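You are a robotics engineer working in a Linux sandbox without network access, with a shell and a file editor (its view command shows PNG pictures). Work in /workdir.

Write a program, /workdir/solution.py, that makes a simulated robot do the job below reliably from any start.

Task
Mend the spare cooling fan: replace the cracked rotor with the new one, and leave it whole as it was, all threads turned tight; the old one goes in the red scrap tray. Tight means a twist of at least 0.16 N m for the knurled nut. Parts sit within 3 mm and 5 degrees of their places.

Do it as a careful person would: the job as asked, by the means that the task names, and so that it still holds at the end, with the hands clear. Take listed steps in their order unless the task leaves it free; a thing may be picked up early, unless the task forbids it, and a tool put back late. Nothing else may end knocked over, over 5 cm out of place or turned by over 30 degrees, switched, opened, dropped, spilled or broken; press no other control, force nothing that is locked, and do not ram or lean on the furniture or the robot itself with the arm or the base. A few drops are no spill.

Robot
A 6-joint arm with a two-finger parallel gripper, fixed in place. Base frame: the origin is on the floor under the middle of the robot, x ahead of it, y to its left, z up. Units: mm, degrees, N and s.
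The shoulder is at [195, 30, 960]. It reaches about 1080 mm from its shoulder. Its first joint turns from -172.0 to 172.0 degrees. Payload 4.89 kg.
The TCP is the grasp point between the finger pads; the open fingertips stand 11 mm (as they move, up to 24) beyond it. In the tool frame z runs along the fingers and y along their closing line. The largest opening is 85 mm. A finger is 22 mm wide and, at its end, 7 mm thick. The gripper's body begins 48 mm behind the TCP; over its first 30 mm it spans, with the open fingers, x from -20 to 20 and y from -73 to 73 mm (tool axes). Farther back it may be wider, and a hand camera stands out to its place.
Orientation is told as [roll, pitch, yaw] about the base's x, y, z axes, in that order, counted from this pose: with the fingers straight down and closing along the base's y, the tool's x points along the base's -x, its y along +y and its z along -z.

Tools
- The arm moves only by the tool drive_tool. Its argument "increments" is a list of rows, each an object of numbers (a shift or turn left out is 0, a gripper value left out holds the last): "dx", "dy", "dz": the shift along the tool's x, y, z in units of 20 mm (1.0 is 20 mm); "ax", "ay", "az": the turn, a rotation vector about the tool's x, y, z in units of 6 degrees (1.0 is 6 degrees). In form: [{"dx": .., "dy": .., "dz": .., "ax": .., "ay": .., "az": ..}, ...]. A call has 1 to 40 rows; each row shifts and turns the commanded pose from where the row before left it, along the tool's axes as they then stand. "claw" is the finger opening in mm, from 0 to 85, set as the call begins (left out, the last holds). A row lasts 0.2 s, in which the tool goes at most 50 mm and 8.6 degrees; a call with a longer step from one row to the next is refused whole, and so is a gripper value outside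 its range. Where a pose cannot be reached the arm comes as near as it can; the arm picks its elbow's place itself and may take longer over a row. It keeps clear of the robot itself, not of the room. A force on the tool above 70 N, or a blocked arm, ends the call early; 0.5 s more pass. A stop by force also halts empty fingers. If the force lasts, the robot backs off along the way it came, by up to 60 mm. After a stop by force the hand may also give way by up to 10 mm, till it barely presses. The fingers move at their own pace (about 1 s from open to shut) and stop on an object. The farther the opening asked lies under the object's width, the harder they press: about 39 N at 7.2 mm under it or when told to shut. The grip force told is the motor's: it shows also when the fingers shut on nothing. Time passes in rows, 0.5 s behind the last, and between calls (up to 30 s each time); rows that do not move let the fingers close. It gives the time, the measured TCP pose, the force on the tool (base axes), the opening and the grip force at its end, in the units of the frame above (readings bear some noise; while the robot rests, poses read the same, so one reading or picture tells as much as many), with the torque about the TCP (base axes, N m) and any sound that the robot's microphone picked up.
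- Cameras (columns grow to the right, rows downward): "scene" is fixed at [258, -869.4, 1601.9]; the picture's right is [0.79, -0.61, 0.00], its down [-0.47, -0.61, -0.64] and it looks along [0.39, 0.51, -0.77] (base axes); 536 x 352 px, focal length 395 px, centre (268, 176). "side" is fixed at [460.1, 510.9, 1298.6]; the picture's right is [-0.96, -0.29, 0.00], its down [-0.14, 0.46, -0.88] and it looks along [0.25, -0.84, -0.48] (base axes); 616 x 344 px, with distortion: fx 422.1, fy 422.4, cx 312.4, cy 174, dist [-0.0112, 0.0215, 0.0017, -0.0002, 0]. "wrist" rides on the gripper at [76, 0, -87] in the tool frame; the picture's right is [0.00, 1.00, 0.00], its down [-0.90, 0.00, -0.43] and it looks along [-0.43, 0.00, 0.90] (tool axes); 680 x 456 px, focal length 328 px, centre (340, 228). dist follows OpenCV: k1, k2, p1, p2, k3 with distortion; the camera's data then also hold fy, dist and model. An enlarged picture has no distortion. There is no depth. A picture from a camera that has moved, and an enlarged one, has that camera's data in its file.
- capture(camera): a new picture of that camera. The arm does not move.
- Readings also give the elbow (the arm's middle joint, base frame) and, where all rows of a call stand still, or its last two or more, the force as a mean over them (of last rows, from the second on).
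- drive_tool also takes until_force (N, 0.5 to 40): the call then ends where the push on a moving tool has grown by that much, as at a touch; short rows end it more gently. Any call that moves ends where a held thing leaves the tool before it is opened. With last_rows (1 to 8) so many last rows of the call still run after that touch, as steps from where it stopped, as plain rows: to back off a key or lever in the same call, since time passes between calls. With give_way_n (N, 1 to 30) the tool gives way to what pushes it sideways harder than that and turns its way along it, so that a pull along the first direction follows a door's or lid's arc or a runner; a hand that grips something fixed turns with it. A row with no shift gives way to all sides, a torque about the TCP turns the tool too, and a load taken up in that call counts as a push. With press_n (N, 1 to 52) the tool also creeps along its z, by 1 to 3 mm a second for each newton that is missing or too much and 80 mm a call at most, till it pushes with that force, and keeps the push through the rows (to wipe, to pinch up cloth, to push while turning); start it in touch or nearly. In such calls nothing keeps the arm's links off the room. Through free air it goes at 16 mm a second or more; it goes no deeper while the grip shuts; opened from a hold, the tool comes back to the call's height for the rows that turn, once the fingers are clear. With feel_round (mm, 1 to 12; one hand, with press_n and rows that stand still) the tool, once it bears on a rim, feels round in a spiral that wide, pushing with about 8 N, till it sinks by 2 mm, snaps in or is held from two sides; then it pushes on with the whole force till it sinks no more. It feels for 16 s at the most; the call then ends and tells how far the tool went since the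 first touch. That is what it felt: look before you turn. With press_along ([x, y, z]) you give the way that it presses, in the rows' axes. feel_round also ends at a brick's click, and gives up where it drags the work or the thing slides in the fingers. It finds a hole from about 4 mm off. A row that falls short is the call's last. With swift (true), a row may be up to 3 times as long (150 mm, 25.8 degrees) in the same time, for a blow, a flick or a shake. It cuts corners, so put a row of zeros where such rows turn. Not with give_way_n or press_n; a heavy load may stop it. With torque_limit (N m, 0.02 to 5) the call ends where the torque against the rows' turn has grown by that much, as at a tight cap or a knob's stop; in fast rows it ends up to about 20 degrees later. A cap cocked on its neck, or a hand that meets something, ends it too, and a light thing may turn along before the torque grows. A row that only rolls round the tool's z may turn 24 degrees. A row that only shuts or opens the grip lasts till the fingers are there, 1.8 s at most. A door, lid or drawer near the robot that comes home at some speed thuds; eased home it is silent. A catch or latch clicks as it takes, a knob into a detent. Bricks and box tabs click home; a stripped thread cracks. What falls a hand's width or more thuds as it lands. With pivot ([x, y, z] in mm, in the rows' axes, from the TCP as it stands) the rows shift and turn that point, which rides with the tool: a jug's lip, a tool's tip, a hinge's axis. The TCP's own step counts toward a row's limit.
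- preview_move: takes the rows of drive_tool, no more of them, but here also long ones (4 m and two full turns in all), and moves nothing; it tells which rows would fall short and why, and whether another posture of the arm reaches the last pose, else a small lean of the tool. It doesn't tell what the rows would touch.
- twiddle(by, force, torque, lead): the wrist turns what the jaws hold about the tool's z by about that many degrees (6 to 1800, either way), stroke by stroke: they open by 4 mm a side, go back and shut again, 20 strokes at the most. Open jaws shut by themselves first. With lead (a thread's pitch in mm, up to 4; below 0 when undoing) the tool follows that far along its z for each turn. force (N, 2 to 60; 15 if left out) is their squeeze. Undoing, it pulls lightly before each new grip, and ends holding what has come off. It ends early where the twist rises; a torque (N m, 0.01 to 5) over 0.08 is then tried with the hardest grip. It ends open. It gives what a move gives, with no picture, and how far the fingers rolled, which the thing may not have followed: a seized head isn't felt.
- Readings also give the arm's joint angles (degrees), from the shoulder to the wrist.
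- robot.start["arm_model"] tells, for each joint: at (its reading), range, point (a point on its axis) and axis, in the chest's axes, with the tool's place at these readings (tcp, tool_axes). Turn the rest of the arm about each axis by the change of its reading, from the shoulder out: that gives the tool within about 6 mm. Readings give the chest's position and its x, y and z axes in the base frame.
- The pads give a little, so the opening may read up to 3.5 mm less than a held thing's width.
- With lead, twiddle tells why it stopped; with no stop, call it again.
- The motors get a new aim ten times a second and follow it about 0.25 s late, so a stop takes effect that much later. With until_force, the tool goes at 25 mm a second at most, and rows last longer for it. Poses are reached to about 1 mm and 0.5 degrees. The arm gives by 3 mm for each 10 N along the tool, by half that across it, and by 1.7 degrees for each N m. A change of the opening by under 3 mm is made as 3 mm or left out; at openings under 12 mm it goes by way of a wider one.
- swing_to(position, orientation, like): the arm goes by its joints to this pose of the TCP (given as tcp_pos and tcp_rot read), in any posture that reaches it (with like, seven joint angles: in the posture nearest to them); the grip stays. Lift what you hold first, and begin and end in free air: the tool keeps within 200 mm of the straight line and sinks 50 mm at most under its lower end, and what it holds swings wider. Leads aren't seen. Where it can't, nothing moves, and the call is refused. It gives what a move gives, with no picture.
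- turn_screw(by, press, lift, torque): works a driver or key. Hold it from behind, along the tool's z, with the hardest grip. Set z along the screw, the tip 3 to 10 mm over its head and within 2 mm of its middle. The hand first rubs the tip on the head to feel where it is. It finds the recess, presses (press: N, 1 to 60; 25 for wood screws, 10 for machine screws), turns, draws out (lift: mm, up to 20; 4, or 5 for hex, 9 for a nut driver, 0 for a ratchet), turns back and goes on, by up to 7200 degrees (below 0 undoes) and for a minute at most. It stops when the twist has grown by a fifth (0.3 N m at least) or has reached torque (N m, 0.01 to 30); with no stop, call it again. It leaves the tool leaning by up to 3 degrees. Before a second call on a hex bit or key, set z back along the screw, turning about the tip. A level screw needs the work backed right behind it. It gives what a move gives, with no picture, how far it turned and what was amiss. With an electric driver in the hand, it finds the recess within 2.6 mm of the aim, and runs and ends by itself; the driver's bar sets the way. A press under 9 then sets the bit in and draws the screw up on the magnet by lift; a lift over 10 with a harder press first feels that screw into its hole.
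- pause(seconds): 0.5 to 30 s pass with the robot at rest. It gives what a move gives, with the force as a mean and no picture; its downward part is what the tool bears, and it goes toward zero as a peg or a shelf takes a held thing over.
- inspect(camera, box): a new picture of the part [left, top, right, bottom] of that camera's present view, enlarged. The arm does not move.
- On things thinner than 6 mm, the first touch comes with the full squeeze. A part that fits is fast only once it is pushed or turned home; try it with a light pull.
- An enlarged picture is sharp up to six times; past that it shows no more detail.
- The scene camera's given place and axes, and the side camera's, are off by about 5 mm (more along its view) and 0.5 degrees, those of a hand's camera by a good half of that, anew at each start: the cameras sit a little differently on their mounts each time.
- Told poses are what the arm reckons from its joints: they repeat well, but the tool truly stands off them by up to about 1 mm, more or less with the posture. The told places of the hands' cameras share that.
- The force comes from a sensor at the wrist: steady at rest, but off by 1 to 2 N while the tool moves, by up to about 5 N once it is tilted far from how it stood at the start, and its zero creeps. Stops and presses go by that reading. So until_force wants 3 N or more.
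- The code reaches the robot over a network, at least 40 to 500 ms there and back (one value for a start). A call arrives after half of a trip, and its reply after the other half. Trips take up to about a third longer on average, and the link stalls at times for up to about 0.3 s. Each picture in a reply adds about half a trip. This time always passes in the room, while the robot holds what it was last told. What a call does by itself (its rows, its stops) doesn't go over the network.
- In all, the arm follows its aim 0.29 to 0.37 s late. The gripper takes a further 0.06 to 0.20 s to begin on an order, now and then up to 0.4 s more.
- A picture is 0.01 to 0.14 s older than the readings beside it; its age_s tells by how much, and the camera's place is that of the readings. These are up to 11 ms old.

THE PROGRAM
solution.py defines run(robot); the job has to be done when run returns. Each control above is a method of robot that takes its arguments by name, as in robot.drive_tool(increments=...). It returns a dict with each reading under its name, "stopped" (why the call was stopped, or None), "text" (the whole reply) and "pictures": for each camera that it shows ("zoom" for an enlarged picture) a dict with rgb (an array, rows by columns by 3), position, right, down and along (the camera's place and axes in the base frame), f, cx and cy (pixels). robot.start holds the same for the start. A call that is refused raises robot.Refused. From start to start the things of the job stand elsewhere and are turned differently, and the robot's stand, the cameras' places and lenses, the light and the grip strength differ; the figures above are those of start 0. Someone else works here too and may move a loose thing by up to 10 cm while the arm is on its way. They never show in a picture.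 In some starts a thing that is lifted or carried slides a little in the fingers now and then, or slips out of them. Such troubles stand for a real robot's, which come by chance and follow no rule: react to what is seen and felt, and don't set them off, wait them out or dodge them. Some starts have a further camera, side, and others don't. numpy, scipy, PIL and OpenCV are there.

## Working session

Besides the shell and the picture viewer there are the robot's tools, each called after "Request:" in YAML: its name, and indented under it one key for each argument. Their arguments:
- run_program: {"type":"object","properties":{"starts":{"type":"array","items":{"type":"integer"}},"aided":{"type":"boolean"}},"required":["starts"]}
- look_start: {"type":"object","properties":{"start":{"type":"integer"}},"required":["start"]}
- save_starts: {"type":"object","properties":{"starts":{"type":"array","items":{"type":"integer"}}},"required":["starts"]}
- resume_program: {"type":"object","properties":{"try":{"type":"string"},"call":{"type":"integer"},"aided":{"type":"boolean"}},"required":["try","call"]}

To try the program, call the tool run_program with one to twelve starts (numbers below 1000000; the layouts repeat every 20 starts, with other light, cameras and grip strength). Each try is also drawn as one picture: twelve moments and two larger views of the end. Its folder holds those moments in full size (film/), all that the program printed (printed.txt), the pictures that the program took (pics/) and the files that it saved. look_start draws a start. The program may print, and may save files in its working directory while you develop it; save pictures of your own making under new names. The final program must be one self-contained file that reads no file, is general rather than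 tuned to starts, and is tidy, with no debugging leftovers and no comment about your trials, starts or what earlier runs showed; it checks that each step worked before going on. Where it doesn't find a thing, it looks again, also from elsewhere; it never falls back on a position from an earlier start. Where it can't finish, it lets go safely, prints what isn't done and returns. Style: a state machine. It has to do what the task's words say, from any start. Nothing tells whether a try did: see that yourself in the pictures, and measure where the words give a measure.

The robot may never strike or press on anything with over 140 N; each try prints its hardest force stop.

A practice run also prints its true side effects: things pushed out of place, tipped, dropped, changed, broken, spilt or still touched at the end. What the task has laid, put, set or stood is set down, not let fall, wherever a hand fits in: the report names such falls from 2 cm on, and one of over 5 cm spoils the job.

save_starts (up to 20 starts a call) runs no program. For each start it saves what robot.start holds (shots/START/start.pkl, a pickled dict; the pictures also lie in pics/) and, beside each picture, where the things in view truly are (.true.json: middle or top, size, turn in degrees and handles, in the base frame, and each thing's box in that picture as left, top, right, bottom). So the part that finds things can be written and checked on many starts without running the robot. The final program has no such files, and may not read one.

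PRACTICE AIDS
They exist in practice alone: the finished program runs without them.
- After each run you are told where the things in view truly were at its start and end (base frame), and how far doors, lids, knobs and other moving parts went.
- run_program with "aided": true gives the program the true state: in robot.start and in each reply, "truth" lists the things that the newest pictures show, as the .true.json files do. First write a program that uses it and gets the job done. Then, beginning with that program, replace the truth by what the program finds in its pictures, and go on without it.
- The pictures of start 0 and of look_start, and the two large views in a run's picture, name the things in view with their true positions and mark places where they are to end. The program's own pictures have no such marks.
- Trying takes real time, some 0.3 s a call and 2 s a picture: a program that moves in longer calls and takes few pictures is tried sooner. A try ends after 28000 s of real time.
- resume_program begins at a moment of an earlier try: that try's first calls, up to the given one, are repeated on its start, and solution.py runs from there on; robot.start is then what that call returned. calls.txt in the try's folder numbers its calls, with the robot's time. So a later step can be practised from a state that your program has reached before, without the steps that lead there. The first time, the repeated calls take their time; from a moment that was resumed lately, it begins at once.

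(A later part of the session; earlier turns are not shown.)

```bash
cd /workdir; ls dev; cat dev/b.sh; wc -l dev/p*.py; cat dev/p4_states.py
```

```text
b.sh
dbg.py
e1.py
e10.py
e11.py
e2.py
e3.py
e4.py
e5.py
e6.py
e7.py
e8.py
e9.py
ed.py
inj.py
inj2.py
k.sh
l.sh
last_full.py
lib.py
m.py
mkinj.py
mounts.pkl
p0_geometry.py
p1_vision.py
p2_arm.py
p3_job.py
p4_states.py
st.py
t.py
t1.py
t10.py
t11.py
t12.py
t13.py
t14.py
t2.py
t3.py
t4.py
t5.py
t6.py
t7.py
t8.py
t9.py
top.py
#!/bin/sh
# build: b.sh [extra dev files]
cd /workdir; cat dev/p[0-9]_*.py "$@" > solution.py; python -c "import solution"; rm -rf __pycache__; wc -l solution.py
  114 dev/p0_geometry.py
  493 dev/p1_vision.py
  123 dev/p2_arm.py
  477 dev/p3_job.py
  288 dev/p4_states.py
 1495 total
# ---------------------------------------------------------------- the states

class State(Enum):
    FIND_FAN = "find the fan"
    CALIBRATE = "measure the fan's place"
    SURVEY = "find the new rotor, the tray and room for the parts"
    PULL_CAPS = "pull the caps off"
    LIFT_GUARD = "lift the guard off"
    UNDO_NUT = "undo the nut"
    SCRAP_ROTOR = "put the cracked rotor in the scrap tray"
    FIT_ROTOR = "put the new rotor on"
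    START_NUT = "start the nut on its thread"
    TIGHTEN_NUT = "tighten the nut"
    FIT_GUARD = "put the guard back"
    FIT_CAPS = "push the caps home"
    CHECK = "look the work over"
    RECOVER = "clear the hand"
    FREE_NUT = "take the rotor out to get at the fallen nut"
    GIVE_UP = "let go safely"
    END = "end"


def locate_fan(job):
    arm = job.arm

    def sweep():
        yield View(job.robot.capture(camera="scene")["pictures"]["scene"])
        for heading in (-25, 10, -60, 45):
            arm.move(upright(arm.base + spin(heading) @ [420, 0, 150], heading), claw=85)
            yield arm.look()

    for view in sweep():
        job.fan = find_fan(view, range(600, 900, 8))
        if job.fan:
            job.fan = find_fan(job.overlook(job.fan.p, 240, job.fan.yaw), job.bench + np.arange(-60, 60, 3))
        if job.fan:
            return State.CALIBRATE
    raise Setback("the fan is nowhere to be seen")


def measure_fan(job):
    """Calibrate the wrist camera on the caps, and get the height by touching the guard's knob."""
    arm = job.arm
    stations = ((0, 0, 200, 0), (0, 0, 190, 105), (-50, -100, 140, 50), (40, 0, 150, 0),
                (-50, 100, 140, -50), (0, 0, 190, -115))
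    views = [job.overlook(job.fan.p + [x, y, 0], height, yaw) for x, y, height, yaw in stations]
    mount, fan, errors = calibrate(views, job.fan)
    if len(errors) < 18 or np.median(np.abs(errors)) > 0.4:
        raise Setback("the pictures of the caps don't agree")
    opening = 15
    touch = upright(fan.p + UP * (GUARD_TOP + tip_reach(opening)))
    job.travel(touch.shifted(UP * 18), claw=opening)
    if not arm.glide(touch.shifted(-UP * 15), 2, until_force=3.5):
        raise Setback("the guard's knob isn't felt")
    arm.nudge(-1)
    mount[2] = arm.hand.p[2] - touch.p[2]
    arm.mount, job.fan = mount, fan.shifted(UP * mount[2])
    job.list_parts()
    return State.SURVEY


def survey(job):
    views = list(job.tour())
    tray = best(find_tray(view, job.bench) for view in views)
    rotor = best(job.spot_large(job.new_rotor, view) for view in views)
    if tray.score < SEEN:
        raise Setback("the scrap tray is nowhere to be seen")
    job.tray = tray.pose
    if rotor.score > SURE:
        job.new_rotor.pose = rotor.pose
    else:
        job.find(job.new_rotor)
    places = grid(upright(job.fan.p), MAP_HALF, MAP_CELL)
    under_its_way = np.linalg.norm(places - (job.new_rotor.pose.p + job.fan.p) / 2, axis=-1) < 120
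    free = bare_bench(views, places) & ~under_its_way
    job.bench_room = np.float32(ndimage.distance_transform_edt(free, MAP_CELL))
    for part in (job.guard, job.nut, *job.caps):
        job.choose_spot(part)
    return State.PULL_CAPS


def pull_caps(job):
    for cap in job.caps:
        if not cap.parked():
            job.take(cap, cap.spot)
            job.park(cap)
    return State.LIFT_GUARD


def lift_guard(job):
    guard = job.guard
    if not guard.parked():
        job.take(guard, guard.spot)
        job.park(guard)
    return State.UNDO_NUT


def undo_nut(job):
    nut = job.nut
    if nut.home:
        job.reach_for(nut, nut.seat)
        job.unscrew_nut()
    else:
        job.take(nut, nut.spot)
    job.park(nut)
    return State.FIT_ROTOR if job.scrapped else State.SCRAP_ROTOR


def scrap_rotor(job):
    rotor = job.old_rotor
    job.tray = job.find_tray()
    target = job.tray.shifted(UP * ROTOR.height)
    job.take(rotor, target)
    if not job.set_down(rotor, target, TRAY_RIM + 12):
        raise Setback("the cracked rotor doesn't go down into the tray")
    job.let_go(rotor)
    job.scrapped = True
    return State.CHECK if job.guard.home else State.FIT_ROTOR


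def fit_rotor(job):
    arm, rotor = job.arm, job.new_rotor
    job.take(rotor, rotor.seat)
    behind = arm.aim.p[0] - job.fan.p[0]
    if behind > 10:                         # come round by the near side, clear of the leaflet
        arm.move(arm.aim.shifted([-behind, 0, 0]))
    job.slide_on(rotor, rotor.seat, SPINDLE_TOP)
    job.leave_seated(rotor)
    return State.START_NUT


def start_nut(job):
    arm, nut = job.arm, job.nut
    if nut.home:
        return State.TIGHTEN_NUT
    job.take(nut, nut.seat)
    job.slide_on(nut, nut.seat.shifted(UP * (THREAD - 1)), SPINDLE_TOP)
    arm.nudge(-2)
    arm.roll(-STROKE, -PITCH * STROKE / 360, torque_limit=0.15)
    arm.nudge(arm.hand.p[2] - arm.aim.p[2])
    if (arm.hand @ nut.grip).p[2] < nut.seat.p[2] + THREAD / 2 or job.comes_free():
        job.reverse_nut()
        return State.START_NUT
    nut.home = True
    job.let_go(nut)
    return State.TIGHTEN_NUT


def tighten_nut(job):
    """Run the nut down till it bears; then, in a fresh grip, turn it on by its measured twist."""
    arm, nut = job.arm, job.nut
    job.reach_for(nut, nut.seat)
    if not any(job.stroke(-1, torque_limit=0.12) for _ in range(10)):
        job.unscrew_nut()
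        job.reverse_nut()
        return State.START_NUT
    if arm.hand.p[2] - NUT.grip_z > nut.seat.p[2] + 3:
        print("The nut jams on its way down; it is started anew.")
        job.unscrew_nut()
        job.park(nut)
        return State.START_NUT
    arm.claw(NUT.width + 12)
    arm.roll(arm.wrist, step=20, rest=3)
    unloaded = arm.twist
    job.close_on(nut)
    for _ in range(50):
        arm.roll(-1.5, rest=2)
        if arm.twist - unloaded > TIGHT:
            print(f"The nut is tightened to {arm.twist - unloaded:.2f} N m.")
            job.leave_seated(nut)
            return State.FIT_GUARD
    raise Setback("the nut doesn't get tight")


def fit_guard(job):
    guard = job.guard
    job.take(guard, guard.seat)
    job.slide_on(guard, guard.seat, PIN_TOP)
    job.leave_seated(guard)
    return State.FIT_CAPS


def fit_caps(job):
    arm = job.arm
    for cap in job.caps:
        if cap.home:
            continue
        job.take(cap, cap.seat)
        unloaded, snaps = arm.push, arm.snaps
        job.slide_on(cap, cap.seat, PIN_TOP)
        for _ in range(6):
            arm.nudge(-2.5)
            if arm.push - unloaded > FIRM:
                break
        else:
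            raise Setback("the cap doesn't bear a firm push")
        arm.nudge(arm.hand.p[2] - arm.aim.p[2])
        if arm.snaps == snaps and job.comes_free():
            raise Setback("the cap didn't snap on")
        job.leave_seated(cap)
    return State.CHECK


def check(job):
    job.tray = job.find_tray()
    rotor = job.old_rotor
    view = job.overlook(rotor.pose.p, 190)
    job.scrapped = job.confirm(rotor, view) and apart(rotor.pose.p, job.tray.p) < 40
    if not job.scrapped:
        return State.SCRAP_ROTOR
    for cap in job.caps:
        job.travel(upright(cap.seat.p + UP * 70, cap.yaw))
        cap.home = job.confirm(cap) and cap.on_seat()
    if not (job.confirm(job.guard, job.overlook(job.fan.p, 200)) and job.guard.on_seat()):
        raise Setback("the guard isn't seen on its seat")
    if not all(cap.home for cap in job.caps):
        return State.FIT_CAPS
    print("The fan is mended, and the cracked rotor lies in the scrap tray.")
    return State.END


def recover(job):
    """After a setback: note what was dropped, rise into free air and stand what is held aside."""
    arm, part = job.arm, job.held
    arm.drive([], rest=5)
    if part and not job.holds(part):
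        job.held, part.pose = None, upright(at_height(arm.hand.p, job.bench + GUARD_TOP))
    if not job.held:
        arm.claw(min(arm.opening + 20, 85))
    if job.fan and arm.hand.p[2] < job.bench + TRAVEL - 5:
        arm.move(arm.aim.at_height(job.bench + TRAVEL), 5, until_force=30)
    if job.held:
        job.put_aside(part)
    elif part:
        job.find(part)
    return State.FREE_NUT if job.nut and job.rotor_in_the_way() else job.step


def free_nut(job):
    nut, rotor = job.nut, job.rotor_in_the_way()
    job.step = State.UNDO_NUT
    riding = rotor.pose.inverse() @ nut.pose
    job.take(rotor, rotor.seat)
    job.put_aside(rotor)
    if not nut.lost:
        nut.pose = rotor.pose @ riding
    job.find(nut)
    return job.step


def give_up(job):
    arm = job.arm
    print(f"The fan isn't mended: I couldn't {job.step.value}.")
    if not job.scrapped:
        print("The cracked rotor isn't in the scrap tray.")
    for part in job.parts:
        if not part.home and part is not job.old_rotor:
            print(f"Not fitted: {part.name}.")
    if job.held:
        arm.glide(arm.aim.at_height(job.bench), 4, until_force=3.5)
    arm.claw(min(arm.opening + 20, 85))
    if job.fan:
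        arm.glide(arm.aim.at_height(job.bench + 200), 5, until_force=30)
    return State.END


HANDLERS = {State.FIND_FAN: locate_fan, State.CALIBRATE: measure_fan, State.SURVEY: survey,
            State.PULL_CAPS: pull_caps, State.LIFT_GUARD: lift_guard, State.UNDO_NUT: undo_nut,
            State.SCRAP_ROTOR: scrap_rotor, State.FIT_ROTOR: fit_rotor, State.START_NUT: start_nut,
            State.TIGHTEN_NUT: tighten_nut, State.FIT_GUARD: fit_guard, State.FIT_CAPS: fit_caps,
            State.CHECK: check, State.RECOVER: recover, State.FREE_NUT: free_nut,
            State.GIVE_UP: give_up}
TRIES = 8


def run(robot):
    job, state, visits = Job(robot), State.FIND_FAN, Counter()
    while state is not State.END:
        if state not in (State.RECOVER, State.FREE_NUT):
            job.step = state
        visits[job.step, state] += 1
        if visits[job.step, state] > TRIES:
            state = State.GIVE_UP
        try:
            state = HANDLERS[state](job)
        except (Setback, robot.Refused, ValueError, cv2.error) as trouble:
            print(f"Trying to {state.value}: {trouble}.")
            state = State.END if state is State.GIVE_UP else State.RECOVER
```

```bash
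cd /workdir; cat dev/p3_job.py
```

```text
# ---------------------------------------------------------------- handling

TRAVEL = 138            # the TCP's height over the bench at which a held part clears the fan
HOVER = 45              # how far over its grip the hand looks at a part
EXACT = 0.7             # how closely the hand has to meet a pose that matters
MAP_HALF, MAP_CELL = 700, 5
PITCH, THREAD = 1.5, 9  # the nut's thread, and its length
STROKE = 310            # the wrist's turn in one grip
TIGHT = 0.3             # well over the 0.16 N m asked for
FIRM = 16               # the push that sends a cap home
CLEAR_OF_SHROUD = 90    # how far from the spindle the open fingers fit inside the fan
LEAN_TO_TAKE, LEAN_TO_SET = 22, 60      # between them, a toppled part makes about a quarter turn


class Part:
    """One thing of the job: where it was last seen, and where it belongs on the fan."""

    def __init__(self, name, shape, seat, yaw=0.0):
        self.name, self.shape, self.seat, self.pose = name, shape, seat, seat
        self.yaw = yaw          # the hand's yaw at the seat
        self.spot = None        # its place on the bench while it is off
        self.grip = None        # its pose in the hand
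        self.thickness = None   # the fingers' opening on it
        self.home = True        # whether it is fitted to the fan
        self.lost = False       # whether the last search for it failed

    @property
    def middle(self):
        return self.pose.apply(-UP * self.shape.height / 2)

    def swap_faces(self):
        """Take the other face for the top; those of the nut look alike."""
        self.pose = self.pose @ Pose(-UP * self.shape.height, rotation([180, 0, 0]))

    def on_seat(self):
        return np.linalg.norm(self.pose.p - self.seat.p) < 3 and self.pose.tilt < 4.5

    def parked(self):
        return np.linalg.norm(self.pose.p - self.spot.p) < 20 and self.pose.tilt < 4.5


class Job:
    """What is known of the bench and the parts, and the ways to handle them."""

    def __init__(self, robot):
        self.robot, self.arm = robot, Arm(robot)
        self.step = self.fan = self.tray = self.held = self.bench_room = None
        self.caps, self.parts = [], []
        self.guard = self.nut = self.old_rotor = self.new_rotor = None
        self.scrapped = False

    @property
    def bench(self):
        return self.fan.p[2]

    def list_parts(self):
        def seat(top):
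            return self.fan.shifted(UP * top)

        self.caps = [Part("cap", CAP, upright(place), wrap(bearing(place - self.fan.p), 180))
                     for place in self.fan.apply(CAP_SEATS)]
        self.guard = Part("guard", GUARD, seat(GUARD_TOP), self.fan.yaw)
        self.nut = Part("nut", NUT, seat(NUT_TOP))
        self.old_rotor = Part("cracked rotor", ROTOR, seat(ROTOR_TOP))
        self.new_rotor = Part("new rotor", ROTOR, seat(ROTOR_TOP))
        self.new_rotor.home = False
        self.parts = [self.guard, self.nut, *self.caps, self.old_rotor, self.new_rotor]

    # ---- room on the bench

    def room(self, places, part):
        """How far the places are from the bench's edge and from anything on it but the part."""
        cells = (places[..., :2] - self.fan.p[:2] + MAP_HALF) / MAP_CELL
        gaps = [np.linalg.norm((places - pose.apply(centre))[..., :2], axis=-1) - radius
                for other in self.parts if other is not part
                for pose in (other.pose, other.spot) if pose
                for centre, radius in other.shape.footprint]
        return np.min([sample(self.bench_room, cells)] + gaps, 0)

    def choose_spot(self, part):
        """Give the part a roomy place on the bench before the fan, other than the one it had."""
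        places = grid(upright(self.fan.p + UP * part.shape.height), MAP_HALF, MAP_CELL)
        slack = np.min([self.room(places + self.fan.R @ centre, part) - radius
                        for centre, radius in part.shape.footprint], 0)
        out = np.linalg.norm((places - self.arm.base)[..., :2], axis=-1)
        usable = (slack > 0) & (out > 320) & (out < 800) & (places[..., 0] < self.fan.p[0])
        if part.spot:
            usable &= np.linalg.norm(places - part.spot.p, axis=-1) > 80
        if not usable.any():
            raise Setback(f"there is no room on the bench for the {part.name}")
        merit = np.minimum(slack, 60) - 0.05 * np.linalg.norm(places - self.fan.p, axis=-1)
        part.spot = Pose(places[usable][merit[usable].argmax()], self.fan.R)

    def turning_spot(self, part):
        """A place on the bench with room beyond it for the hand to lean far outward."""
        places = grid(upright(self.fan.p), MAP_HALF, MAP_CELL)
        out = (places - self.arm.base) * [1, 1, 0]
        slack = np.min([self.room(places + unit(out) * beyond, part) + beyond / 5
                        for beyond in range(0, 300, 50)], 0)
        slack[np.abs(np.linalg.norm(out, axis=-1) - 500) > 70] = 0
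        if slack.max() < 25:
            raise Setback(f"there is no room on the bench to turn the {part.name}")
        return places.reshape(-1, 3)[slack.argmax()]

    # ---- going and looking

    def travel(self, goal, **options):
        """Take the hand to the goal by a way that clears the fan."""
        arm, level = self.arm, self.bench + TRAVEL
        if apart(arm.hand.p, goal.p) > 25:
            if arm.hand.p[2] < level - 5:
                arm.move(arm.aim.at_height(level))
            if goal.p[2] < level - 5:
                arm.move(goal.at_height(level), **options)
        arm.move(goal, **options)

    def overlook(self, place, height, yaw=0.0):
        """A picture of the place from so high over the bench, or from as near as the arm gets."""
        arm, z = self.arm, self.bench + height
        out = at_height(place - arm.base, 0)
        distance = np.clip(np.linalg.norm(out), 240 + 0.4 * height, arm.reach(z))
        tcp = at_height(arm.base + unit(out) * distance, z)
        self.travel(Pose(tcp, swing(UP, tcp - at_height(place, self.bench)) @ spin(yaw)), claw=85)
        return arm.look()

    def tour(self):
        """Pictures of the bench all round the fan."""
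        for offset in ((-40, -320, 0), (-280, -260, 0), (-280, 220, 0), (-40, 320, 0)):
            yield self.overlook(self.fan.p + offset, 330)

    def could_be(self, part, place):
        """Whether the place isn't known to be taken by a part that looks much like this one."""
        return all(apart(place, other.middle) > part.shape.radius + 4 for other in self.parts
                   if other is not part and abs(other.shape.radius - part.shape.radius) < 5)

    def spot_large(self, part, view, tumbled=False):
        """Search a whole picture for the guard or a rotor."""
        level = self.bench + part.shape.height

        def allowed(pose):
            return -12 < pose.p[2] - level < 90 and pose.tilt < 40 and self.could_be(part, pose.p)

        middle = view.middle(level + 16 * tumbled)
        return search(part.shape, view, middle, 280 / view.scale(middle), allowed, tumbled)

    def spot_small(self, part, views):
        """Search for a cap or the nut where the last view and an earlier one show something yellow."""
        def allowed(place):
            on_leaflet = place[2] > self.bench + 32 and place[0] > self.fan.p[0] + PIN_CIRCLE + 15
            return self.could_be(part, place) and not on_leaflet

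        sightings = [fit_tumbled(part.shape, [views[-1], *views[index:-1]], place)
                     for index, other in enumerate(views[:-1])
                     for place in yellow_things((other, views[-1]), self.bench) if allowed(place)]
        return best(sighting for sighting in sightings if sighting.pose and allowed(sighting.pose.p))

    def sightings(self, part):
        """Look for the part round its last known place, then over the fan, then all over."""
        heights_and_yaws = ((190, 0), (190, 90), (190, -90), (300, -60), (300, 60))
        stations = product((part.pose.p, self.fan.p), heights_and_yaws)
        views = []
        for view in chain((self.overlook(place, *station) for place, station in stations), self.tour()):
            views.append(view)
            if part.shape.small:
                yield self.spot_small(part, views)
            else:
                yield from (self.spot_large(part, view, tumbled) for tumbled in (False, True))

    def find(self, part):
        """Search for the part, and note its pose."""
        found = best([])
        for sighting in self.sightings(part):
            found = best([found, sighting])
            if found.score > SURE:
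                break
        part.lost = found.score < (SURE if part.shape.small else SEEN)
        if part.lost:
            raise Setback(f"the {part.name} is nowhere to be seen")
        reversed_nut = part is self.nut and found.pose.axis @ (part.pose.axis + UP / 4) < 0
        part.pose = found.pose
        if reversed_nut:
            part.swap_faces()

    def confirm(self, part, view=None):
        """Look whether the part is about where it was thought to be, and note its pose."""
        shape, guess = part.shape, part.pose
        view = view or self.arm.look_at(shape, guess)
        enough = SEEN
        floor = self.tray.p[2] if np.abs(guess.p - self.tray.p).max() < TRAY_SIDE / 2 else self.bench
        if part is self.nut and part.home:
            seen = best(fit(NUT, [view], part.seat.shifted(UP * up), UNTILTED)
                        for up in (0, THREAD / 2, THREAD))
        elif shape is CAP and np.linalg.norm(guess.p - part.seat.p) < 6:
            seen = fit(FITTED_CAP, [view], part.seat, UNTILTED)
        elif shape.small:
            if abs(guess.p[2] - floor - shape.height) < 4 and not self.fallen(part):
                guess, enough = upright(at_height(guess.p, floor + shape.height)), SURE
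            seen = best(fit(shape, [view], guess, ON_LEVEL, spans) for spans in (NEAR, WIDE))
        else:
            seen = fit_resting(shape, view, guess, (part.seat.p[2], floor + shape.height))
        if seen.score > enough:
            part.pose = seen.pose
        return seen.score > enough

    def find_tray(self):
        for view in chain([self.overlook(self.tray.p - [30, 0, 0], 300)], self.tour()):
            tray = find_tray(view, self.bench)
            if tray.score > SEEN:
                return tray.pose
        raise Setback("the scrap tray is nowhere to be seen")

    # ---- picking up

    def in_housing(self, part):
        return part is self.nut and 10 < apart(part.middle, self.fan.p) < ROTOR.radius

    def cramped_yaw(self, part):
        """The yaw that lets the fingers in beside a nut on a rotor's blades or in the housing; or None."""
        for rotor in (self.old_rotor, self.new_rotor):
            if part is self.nut and 55 < apart(part.middle, rotor.pose.p) < ROTOR.radius:
                return wrap(bearing(part.middle - rotor.pose.p) + 90, 180)
        return wrap(bearing(part.middle - self.fan.p), 180) if self.in_housing(part) else None

    def fallen(self, part):
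        return part.shape.small and (part.pose.tilt > 10 or self.cramped_yaw(part) is not None)

    def rotor_in_the_way(self):
        """The rotor that has to come out for a fallen nut to be seen or gripped; or None."""
        nut, place = self.nut, self.nut.middle
        cornered = self.in_housing(nut) and (apart(place, self.fan.p) > 72 or place[2] < self.bench + 20)
        for rotor in (self.old_rotor, self.new_rotor):
            if (nut.lost or cornered) and not nut.home and apart(rotor.pose.p, self.fan.p) < ROTOR.radius:
                return rotor
        return None

    def finger_yaw(self, part):
        """The hand's yaw for a grip: in line with the part, or where the fingers have room."""
        if part.shape.period:
            return wrap(part.pose.yaw, part.shape.period)
        if apart(part.pose.p, part.seat.p) < 10:
            return part.yaw
        fingers = np.array([[(0, side * (part.shape.width / 2 + 16), 0) for side in (-1, 1)]])
        return max((0, -30, 30, -60, 60, -90),
                   key=lambda yaw: min(self.room(upright(part.pose.p, yaw).apply(fingers), part).min(), 22))

    def grasp_axes(self, part, target):
        """How the hand stands on the part.

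        It leans outward where the part or its target is far away, and, where there is room,
        towards the top of a part that has toppled.
        """
        arm, pose = self.arm, part.pose
        if self.cramped_yaw(part) is not None:
            return spin(self.cramped_yaw(part))
        if self.fallen(part):
            yaw = bearing(-pose.axis if pose.tilt < 170 else pose.p - arm.base)
            roomy = (self.room(part.middle[None, None], part) > 30
                     and apart(pose.p, arm.base) > 400 and pose.p[0] < self.fan.p[0])
            return leaning(yaw, -min(pose.tilt, LEAN_TO_TAKE) if roomy else 0)
        far = max(pose.p, target.p, key=lambda place: apart(place, arm.base))
        sine = np.clip((apart(far, arm.base) - arm.reach(self.bench + TRAVEL)) / arm.WRIST_UP, 0, 0.4)
        yaw = bearing(far - arm.base) if sine else self.finger_yaw(part)
        return swing(UP, pose.axis) @ leaning(yaw, -np.degrees(np.arcsin(sine)))

    def grasp_pose(self, part, target):
        """The hand's pose on the part, with the fingertips clear of what lies under the grip."""
        shape, axes = part.shape, self.grasp_axes(part, target)
        hand = Pose(part.pose.apply(-UP * 6) + axes[:, 2] * (6 + shape.grip_z), axes)
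        if self.in_housing(part):
            out = at_height(hand.p - self.fan.p, 0)
            hand = hand.shifted(unit(out) * min(CLEAR_OF_SHROUD - np.linalg.norm(out), 0))
        tips = hand.apply(np.array([(x, 0, -tip_reach(shape.width)) for x in (-11, 11)]))
        up = UP if self.fallen(part) else part.pose.axis
        lowest = (part.pose.apply(shape.solids[0]) @ up).min() + 1.5
        return hand.shifted(up * max(lowest - (tips @ up).min(), 0))

    def reach_for(self, part, target):
        """Bring the open fingers round the part, which may have been moved meanwhile."""
        arm = self.arm
        for _ in range(4):
            if part is self.nut and self.rotor_in_the_way():
                raise Setback("the rotor is in the way")
            grasp = self.grasp_pose(part, target)
            self.travel(grasp.shifted(grasp.axis * HOVER), claw=part.shape.width + 20)
            if not self.confirm(part):
                self.find(part)
                continue
            hover, grasp = grasp, self.grasp_pose(part, target)
            if np.linalg.norm(grasp.p - hover.p) > 4 or angle_between(grasp.axis, hover.axis) > 4:
                continue
            if self.fallen(part):       # the fingers go as deep as what lies round it lets them
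                arm.move(grasp.shifted(grasp.axis * 25), 10, EXACT)
                arm.glide(grasp, 3, until_force=4)
                return
            arm.move(grasp, 5, EXACT, until_force=8)
            if self.confirm(part) and apart(self.grasp_pose(part, target).p, arm.hand.p) < 2:
                return
            arm.move(grasp.shifted(grasp.axis * HOVER), 10)
        raise Setback(f"the fingers couldn't be set round the {part.name}")

    def holds(self, part):
        return abs(self.arm.opening - part.thickness) < 4

    def close_on(self, part):
        """Grip the part: by its proper width, or one that has fallen, any way round."""
        arm, width = self.arm, part.shape.width
        least = 9 if self.fallen(part) else width - 5
        arm.claw(max(least - 11, 0))
        part.thickness = arm.opening
        if not least < arm.opening < width + (12 if self.fallen(part) else 2):
            raise Setback(f"the fingers didn't close on the {part.name}")

    def take(self, part, target):
        """Pick the part up; one that has fallen is first stood on its foot again."""
        if self.fallen(part):
            self.find(part)
        for _ in range(5):
            self.reach_for(part, target)
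            self.close_on(part)
            self.lift(part)
            if not self.fallen(part):
                return
            self.put_aside(part)
        raise Setback(f"the {part.name} doesn't stay on its foot")

    def lift(self, part):
        """Draw the gripped part straight up from where it sits."""
        arm = self.arm
        self.held, part.grip, part.home = part, arm.hand.inverse() @ part.pose, False
        if arm.glide(arm.aim.shifted(UP * 48), 5, until_force=30):
            self.held, part.home = None, apart(part.pose.p, part.seat.p) < 4
            raise Setback(f"the {part.name} doesn't come free")
        droop = part.shape.radius * np.sin(np.radians(part.pose.tilt))
        arm.move(arm.aim.at_height(max(arm.aim.p[2], self.bench + TRAVEL + droop)), 15)

    # ---- putting down

    def hand_for(self, part, target):
        """The hand's pose that brings the held part to the target."""
        hand = target @ part.grip.inverse()
        if apart(target.p, self.arm.base) > self.arm.reach(self.bench + TRAVEL):
            yaw = bearing(target.p - self.arm.base)
        else:
            yaw = part.yaw if apart(target.p, part.seat.p) < 10 else 0
        turn = yaw - hand.yaw
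        if part.shape.period:
            turn -= wrap(turn, part.shape.period)
        return target @ upright(ORIGIN, turn) @ part.grip.inverse()

    def measure_grip(self, part):
        """See how the held part sits in the fingers."""
        arm = self.arm
        if not self.holds(part):
            raise Setback(f"the {part.name} is no longer between the fingers")
        guess = arm.hand @ part.grip
        seen = fit_held(part.shape, arm.look_at(part.shape, guess), guess)
        if seen.score < SEEN:
            raise Setback(f"the {part.name} doesn't sit right in the fingers")
        part.grip = arm.hand.inverse() @ seen.pose

    def carry(self, part, target):
        """Bring the held part to the target, by how it is seen to sit in the fingers there."""
        self.travel(self.hand_for(part, target))
        self.measure_grip(part)
        self.arm.move(self.hand_for(part, target), 10, EXACT)

    def arrived(self, part, target):
        """Whether the held part is down at the target, by the hand's height or else by sight."""
        if (self.arm.hand @ part.grip).p[2] > target.p[2] + 3:
            self.measure_grip(part)
        return (self.arm.hand @ part.grip).p[2] < target.p[2] + 3

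    def release(self, part):
        arm = self.arm
        if self.held:
            self.held, part.pose = None, arm.hand @ part.grip
        arm.claw(part.shape.width + 20)
        arm.move(arm.aim.shifted(arm.aim.axis * HOVER), 15)

    def let_go(self, part):
        """Open the fingers, draw back, and see that the part stays."""
        self.release(part)
        if not self.confirm(part):
            raise Setback(f"the {part.name} didn't stay where it was put")

    def set_down(self, part, target, clearance=16):
        """Lower the held part till it touches; tells whether it then stands at the target."""
        self.carry(part, target.shifted(UP * clearance))
        self.arm.glide(self.hand_for(part, target.shifted(-UP * 6)), 3, until_force=3.5)
        return self.arrived(part, target)

    def park(self, part):
        """Stand the held part on its spot on the bench."""
        if not self.set_down(part, part.spot):
            self.choose_spot(part)
            raise Setback(f"something lies where the {part.name} was to go")
        self.let_go(part)

    def put_aside(self, part):
        """Set the held part on the bench by touch, as near upright as the hand can lean."""
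        if part.shape.small:
            spot = self.turning_spot(part)
            axes = leaning(bearing(spot - self.arm.base), min(part.grip.tilt, LEAN_TO_SET))
            self.travel(Pose(spot + UP * 60, axes))
        else:
            if not part.spot:
                self.choose_spot(part)
            self.travel(self.hand_for(part, part.spot.shifted(UP * 30)))
        self.arm.glide(self.arm.aim.at_height(self.bench + 15), 3, until_force=3.5)
        self.release(part)
        self.find(part)

    def slide_on(self, part, target, peg_top):
        """Lower the held part over its peg or pegs down to the target, feeling for them if need be."""
        arm = self.arm
        self.carry(part, target.at_height(self.bench + peg_top + part.shape.height + 14))
        for _ in range(5):
            goal = at_height(arm.aim.p, self.hand_for(part, target).p[2])
            arm.glide(Pose(goal - UP * 3, arm.aim.R), 3, until_force=6)
            if arm.hand.p[2] < goal[2] + 3:
                return
            if arm.nudge(-4) > -1:
                arm.nudge(4)
                if self.arrived(part, target):
                    return
                if not self.feel_round():
                    break
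        raise Setback(f"the {part.name} doesn't slide on")

    def feel_round(self):
        arm, before = self.arm, self.arm.hand.p[2]
        arm.drive([], rest=5, press_n=8, feel_round=4)
        arm.aim = Pose(arm.hand.p, arm.aim.R)
        return arm.hand.p[2] < before - 1.5

    def comes_free(self):
        """Try the gripped part with a light pull."""
        free = self.arm.nudge(3) > 2
        if not free:
            self.arm.nudge(-3)
        return free

    def leave_seated(self, part):
        self.let_go(part)
        if not part.on_seat():
            raise Setback(f"the {part.name} isn't on its seat")
        part.home = True

    # ---- the nut

    def stroke(self, way, **options):
        """Take a new grip on the nut and turn it: way 1 undoes it, -1 does it up."""
        arm = self.arm
        arm.claw(NUT.width + 12)
        arm.roll(arm.wrist - way * STROKE / 2, step=20)
        self.close_on(self.nut)
        lowest = self.nut.seat.p[2] + NUT.grip_z
        return arm.roll(way * STROKE, max(way * PITCH * STROKE / 360, lowest - arm.aim.p[2]), **options)

    def unscrew_nut(self):
        """Turn the nut till it comes free, and lift it off."""
        arm, nut = self.arm, self.nut
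        for _ in range(12):
            self.stroke(1)
            if self.comes_free():
                nut.pose, nut.yaw = nut.seat.at_height(arm.hand.p[2] - NUT.grip_z), arm.hand.yaw
                return self.lift(nut)
        raise Setback("the nut doesn't come off")

    def reverse_nut(self):
        """Stand the held nut aside and note that it is upside down, which only its thread tells."""
        print("The nut doesn't take its thread this way up.")
        self.arm.move(self.arm.aim.at_height(self.bench + TRAVEL), 5, until_force=30)
        self.put_aside(self.nut)
        self.nut.swap_faces()
```

```bash
cd /workdir; cat dev/p0_geometry.py dev/p2_arm.py; cat dev/dbg.py; cat dev/mkinj.py; cat dev/ed.py; cat dev/l.sh dev/k.sh
```

```text
"""Replace the cracked rotor of the spare cooling fan.

Units are mm, degrees, N and N m.  A part's frame has its origin in the middle of
the part's top face and z up its axis.  The hand's frame lies at the TCP, with z up
the fingers and x away from the wrist camera, so that it is upright with the fingers down.
"""
from collections import Counter, namedtuple
from dataclasses import dataclass, replace
from enum import Enum
from itertools import chain, combinations, product

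import cv2
import numpy as np
from scipy import ndimage
from scipy.optimize import least_squares
from scipy.spatial.transform import Rotation

ORIGIN, UP = np.zeros(3), np.array([0.0, 0.0, 1.0])
TOOL_AXES = np.diag([-1.0, 1.0, -1.0])      # in the hand's frame


# ---------------------------------------------------------------- geometry

def unit(v):
    return v / (np.linalg.norm(v, axis=-1, keepdims=True) + 1e-12)


def rotation(vector):
    return Rotation.from_rotvec(vector, degrees=True).as_matrix()


def rotation_vector(matrix):
    return Rotation.from_matrix(matrix).as_rotvec(degrees=True)


def spin(angle):
    return rotation(UP * angle)


def leaning(yaw, lean):
    """A hand's axes at this yaw, leaning away from its camera's side."""
    return spin(yaw) @ rotation([0, lean, 0])


def angle_between(a, b):
    return float(np.degrees(np.arccos(np.clip(unit(a) @ unit(b), -1, 1))))


def swing(a, b):
    """The shortest turn that takes direction a to direction b."""
    return rotation(unit(np.cross(a, b)) * angle_between(a, b))


def wrap(angle, period=360.0):
    return (angle + period / 2) % period - period / 2


def bearing(v):
    return float(np.degrees(np.arctan2(v[1], v[0])))


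def at_height(p, z):
    return np.array([p[0], p[1], z], float)


def apart(a, b):
    """Distance as seen from above."""
    return float(np.hypot(a[0] - b[0], a[1] - b[1]))


def circle(radius, z=0.0, count=48, centre=(0.0, 0.0)):
    a = np.arange(count) * 2 * np.pi / count
    return np.c_[centre[0] + radius * np.cos(a), centre[1] + radius * np.sin(a), np.full(count, z)]


class Pose(namedtuple("Pose", "p R")):
    """A frame: its origin p and its axes, the columns of R."""

    def __matmul__(self, other):
        return Pose(self.p + self.R @ other.p, self.R @ other.R)

    def inverse(self):
        return Pose(-self.R.T @ self.p, self.R.T)

    def apply(self, points):
        return points @ self.R.T + self.p

    def shifted(self, by):
        return Pose(self.p + by, self.R)

    def at_height(self, z):
        return Pose(at_height(self.p, z), self.R)

    def nudged(self, change):
        """Shifted by change[:3] and turned about its own origin by change[3:]."""
        return Pose(self.p + change[:3], rotation(change[3:]) @ self.R)

    @property
    def axis(self):
        return self.R[:, 2]

    @property
    def tilt(self):
        return angle_between(self.axis, UP)

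    @property
    def yaw(self):
        return bearing(swing(self.axis, UP) @ self.R[:, 0])


def upright(p, yaw=0.0):
    return Pose(np.array(p, float), spin(yaw))


# ---------------------------------------------------------------- the arm

class Setback(Exception):
    """A step didn't work; it may be tried again."""


class Arm:
    """Moves the hand along straight lines, takes its pictures and keeps the latest readings."""

    LINKS, WRIST_AHEAD, WRIST_ASIDE, WRIST_UP = 808, 100, 134, 242
    ROWS_A_CALL = 40

    def __init__(self, robot):
        self.robot = robot
        self.base = np.add(robot.start["chest position"], robot.start["arm_model"]["point"][0])
        self.wrist_range = np.add(robot.start["arm_model"]["range"][-1], (2, -2))
        self.mount = np.zeros(6)
        self.full_view = None
        self.snaps = 0
        self._read(robot.start)
        self.aim = self.hand

    def _read(self, reply):
        axes = Rotation.from_euler("xyz", reply["tcp_rot"], degrees=True).as_matrix()
        self.hand = Pose(np.array(reply["tcp_pos"], float), axes)
        self.push = (reply.get("mean force") or reply["force"])[2]
        self.twist = reply["moment"][2]
        self.opening = reply["grip_width"]
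        self.wrist = reply["joint angles"][-1]
        self.text = reply["text"]
        self.snaps += "snap" in self.text

    def reach(self, z):
        """How far from its base the arm can hold the hand upright at this level."""
        rise = min(z + self.WRIST_UP - self.base[2], self.LINKS)
        return np.hypot(np.sqrt(self.LINKS ** 2 - rise ** 2) + self.WRIST_AHEAD, self.WRIST_ASIDE)

    def drive(self, waypoints, rest=0, **options):
        """Go through the waypoints, then stand for so many rows; tells whether a stop came first."""
        poses = [self.aim] + waypoints
        rows = []
        for step in (a.inverse() @ b for a, b in zip(poses, waypoints)):
            values = np.r_[TOOL_AXES @ step.p / 20, TOOL_AXES @ rotation_vector(step.R) / 6]
            rows.append({key: float(value) for key, value in zip(("dx", "dy", "dz", "ax", "ay", "az"), values)
                         if abs(value) > 1e-6})
        rows += [{}] * rest
        for first in range(0, len(rows), self.ROWS_A_CALL):
            reply = self.robot.drive_tool(increments=rows[first:first + self.ROWS_A_CALL], **options)
            self._read(reply)
            self.aim = poses[min(first + self.ROWS_A_CALL, len(waypoints))]
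            if "row's line" in self.text:
                way = unit(poses[-1].p - poses[0].p)
                self.aim = self.aim.shifted(way * ((self.hand.p - self.aim.p) @ way))
            elif reply["stopped"] or "out of reach" in self.text:
                self.aim = self.hand
            if "left the tool" in self.text:
                raise Setback("a part slipped out of the fingers")
            if reply["stopped"] or "out of reach" in self.text:
                return bool(reply["stopped"])
        return False

    def glide(self, goal, step, **options):
        """Go straight to the goal, turning the way that keeps the wrist within its range."""
        start = self.aim
        swung = wrap(bearing(goal.p - self.base) - bearing(start.p - self.base))
        wrist = np.clip(wrap(self.wrist + swung - goal.yaw + start.yaw), *self.wrist_range)
        turn = self.wrist + swung - wrist
        lean, last_lean = (rotation_vector(swing(UP, pose.axis)) for pose in (start, goal))
        count = 1 + int(max(np.linalg.norm(goal.p - start.p) / step,
                            (abs(turn) + np.linalg.norm(last_lean - lean)) / 8))
        return self.drive([Pose(start.p + np.round(share * (goal.p - start.p), 1),
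                                rotation(lean + share * (last_lean - lean)) @ spin(start.yaw + share * turn))
                           for share in np.arange(1, count + 1) / count], **options)

    def move(self, goal, step=35, tolerance=2.0, **options):
        """Go to the goal through free air, and make up for what the hand falls short."""
        for _ in range(3):
            if self.glide(goal, step, rest=2, **options):
                raise Setback("the arm was stopped on its way")
            miss = np.r_[self.hand.p - goal.p, rotation_vector(self.hand.R @ goal.R.T)]
            size = max(np.linalg.norm(miss[:3]), 1.4 * np.linalg.norm(miss[3:]))
            if size < tolerance:
                return
            self.aim = goal.nudged(miss if size > 1.5 else 0.6 * miss)
        if size > 12:
            raise Setback("a pose is out of reach")

    def nudge(self, up):
        """Shift the aim up by a little; tells how far the hand followed."""
        before = self.hand.p[2]
        self.glide(self.aim.shifted(UP * up), 2, rest=3)
        return self.hand.p[2] - before

    def roll(self, angle, rise=0.0, step=8, **options):
        """Turn about the fingers' axis; tells whether a stop came first."""
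        count = 1 + int(abs(angle) / step)
        return self.drive([self.aim @ upright(UP * round(share * rise, 1), round(share * angle, 1))
                           for share in np.arange(1, count + 1) / count], **options)

    def claw(self, opening):
        self.drive([], rest=1, claw=opening)

    def _view(self, picture):
        return View(picture, self.hand, self.opening, self.mount)

    def look(self):
        self.full_view = self._view(self.robot.capture(camera="wrist")["pictures"]["wrist"])
        return self.full_view

    def look_at(self, shape, pose):
        """A wrist picture, enlarged round the part where that is small in it."""
        full = self.full_view
        place = (full.hand @ self.hand.inverse() @ pose).apply(-UP * 10)
        size = np.array(full.rgb.shape[1::-1])
        share = (shape.key_radii.max() + 18) * full.scale(place) / size[1]
        if share > 0.45:
            return self.look()
        half = np.round(size * share)
        middle = np.clip(np.round(full.project(place)), half, size - half)
        box = [int(edge) for edge in np.r_[middle - half, middle + half]]
        return self._view(self.robot.inspect(camera="wrist", box=box)["pictures"]["zoom"])




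np.set_printoptions(precision=1, suppress=True, linewidth=200)
_L = []
def _log(*a):
    if not _L: _L.append(open('log.txt', 'w', buffering=1))
    _L[0].write(' '.join(str(x) for x in a) + '\n')
_print = print
def print(*a): _print(*a); _log('PRINT', *a)
def _ps(p): return 'None' if p is None else f'{p.p} y{p.yaw:.1f} t{p.tilt:.1f}'
def _wrap(owner, name, after):
    g = isinstance(owner, dict); f = owner[name] if g else getattr(owner, name)
    def w(*a, **k):
        r = None
        try:
            r = f(*a, **k); return r
        finally: after(r, *a, **k)
    if g: owner[name] = w
    else: setattr(owner, name, w)
def _drv(r, s, wp, rest=0, **k):
    ex = [l[:110] for l in s.text.split('\n') if not l.startswith(('tcp_', 'moment:', 'grip_', 'joint', 'elbow', 'chest', 'mean force'))]
    _log(' drv', len(wp), k, _ps(s.hand), 'aim-', s.aim.p - s.hand.p, 'Mz', s.twist, 'w', s.opening, 'j6', s.wrist, *ex)
_wrap(Arm, 'drive', _drv)
_N = Counter()
def _pic(r, *a): _N['p'] += 1; _log(' pic', _N['p'], np.r_[a[0].hand.p, rotation_vector(a[0].hand.R), a[0].opening, a[0].mount].round(2).tolist())
_wrap(Arm, '_view', _pic)
for _n in ('fit_resting', 'fit_held', 'search', 'find_tray', 'fit_tumbled'):
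    _wrap(globals(), _n, lambda r, *a, _n=_n, **k: r and _log('SEE', _n, _ps(r.pose), round(float(r.score), 2)))
_wrap(globals(), 'calibrate', lambda r, *a: r and _log('CAL', r[0].round(2).tolist(), _ps(r[1]), len(r[2]), round(r[2].std(), 2)))
_wrap(Job, 'measure_grip', lambda r, s, p: _log('GRIP', p.name, _ps(p.grip)))
_wrap(Job, 'choose_spot', lambda r, s, p: _log('SPOT', p.name, p.spot and p.spot.p - s.fan.p))
for _s in list(HANDLERS): _wrap(HANDLERS, _s, lambda r, j, _s=_s: _log('STATE', _s.name, '->', r and r.name, _ps(j.fan)))
_F = []
_wrap(globals(), 'fit', lambda r, *a, **k: r and _F.append(round(float(r.score), 2)))
_wrap(Job, 'confirm', lambda r, s, p, *a: p.shape.small and _log('SEE', p.name, r, _ps(p.pose), _F[-2:]))
_wrap(Job, 'turning_spot', lambda r, s, p: _log('TURN', r))
_wrap(Job, 'find', lambda r, s, p: _log('FOUND', p.name, _ps(p.pose), 'mid', p.middle))
"""mkinj.py '{layout: [(part, STATE, fraction, lean), ...]}' -> dev/inj.py"""
import pickle,sys
starts=[pickle.load(open(f'/workdir/shots/{i}/start.pkl','rb'))['tcp_pos'] for i in range(20)]
open('/workdir/dev/inj.py','w').write('''
_STARTS = np.array(%s)
_PLAN = %s
_run, _travel, _todo, _truth = run, Job.travel, [], []
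def _inj(s, goal, **k):
    for t in _todo:
        if s.held and (s.held.name, s.step.name) == t[:2]:
            _todo.remove(t); a = s.arm
            p = a.aim.p + t[2] * (at_height(goal.p, a.aim.p[2]) - a.aim.p)
            _log('INJECT', t, p)
            a.move(Pose(p, leaning(bearing(p - a.base), t[3]) if t[3] else a.aim.R), tolerance=30)
            a.claw(s.held.shape.width + 10); a.claw(s.held.shape.width - 16)
            a.move(upright(p, a.aim.yaw), tolerance=30)
            raise Setback('test drop')
    return _travel(s, goal, **k)
Job.travel = _inj
class _R:
    def __init__(s, r): s.r = r
    def __getattr__(s, n):
        f = getattr(s.r, n)
        if n not in ('capture', 'inspect'): return f
        def g(**k):
            r = f(**k); _truth[:] = r.get('truth') or []; return r
        return g
def _tr(r, s, p, *a):
    c = [t for t in _truth if p.name in t['name']]
    if c:
        t = min(c, key=lambda t: np.linalg.norm(t['centre'] - p.middle))
        if a == ('find',) or np.linalg.norm(t['centre'] - p.middle) > (20 if p.name == 'guard' else 2.5) or abs(t['tilt'] - p.pose.tilt) > 5:
            _log('TRUE', p.name, t['centre'], 'tilt', t['tilt'], 'err', p.middle - t['centre'])
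_wrap(Job, 'find', lambda r, s, p: _tr(r, s, p, 'find'))
_wrap(Job, 'confirm', lambda r, s, p, *a: _tr(r, s, p))
def run(robot):
    i = np.linalg.norm(_STARTS - robot.start['tcp_pos'], axis=1).argmin()
    _todo[:] = _PLAN.get(i, []); print('layout', i, _todo)
    _run(_R(robot))
''' % (starts, sys.argv[1]))
def edit(f,*pairs):
    f='/workdir/dev/'+f; s=open(f).read()
    for p in pairs:
        if len(p)==2:
            assert s.count(p[0])==1,(s.count(p[0]),p[0]); s=s.replace(*p)
        else:
            a=s.index(p[0]); b=s.index(p[1],a) if p[1] else len(s); s=s[:a]+p[2]+s[b:]
    open(f,'w').write(s)
#!/bin/sh
# l.sh run 'pattern' before after
grep -m1 -B$3 -A$4 "$2" /workdir/runs/$1/log.txt | sed -E "s/ j6 [-0-9.]+ t: [0-9.]+//; s/stopped in row ([0-9]+): (.{28}).*/STOP \1 \2/; s/^( pic [0-9]+).*/\1/; s/'until_force'/uf/; s/force: /F/; s/  +/ /g" | cut -c1-170
#!/bin/sh
# k.sh run lines : excerpt after INJECT (or pattern) without drives
grep -m1 -A600 "${3:-INJECT}" /workdir/runs/$1/log.txt | grep -v '^ drv' | sed -E "s/^( pic [0-9]+).*/\1/; s/  +/ /g" | awk '/^ pic/{printf "[%s] ",$2; next}{print}' | cut -c1-150 | head -$2
```

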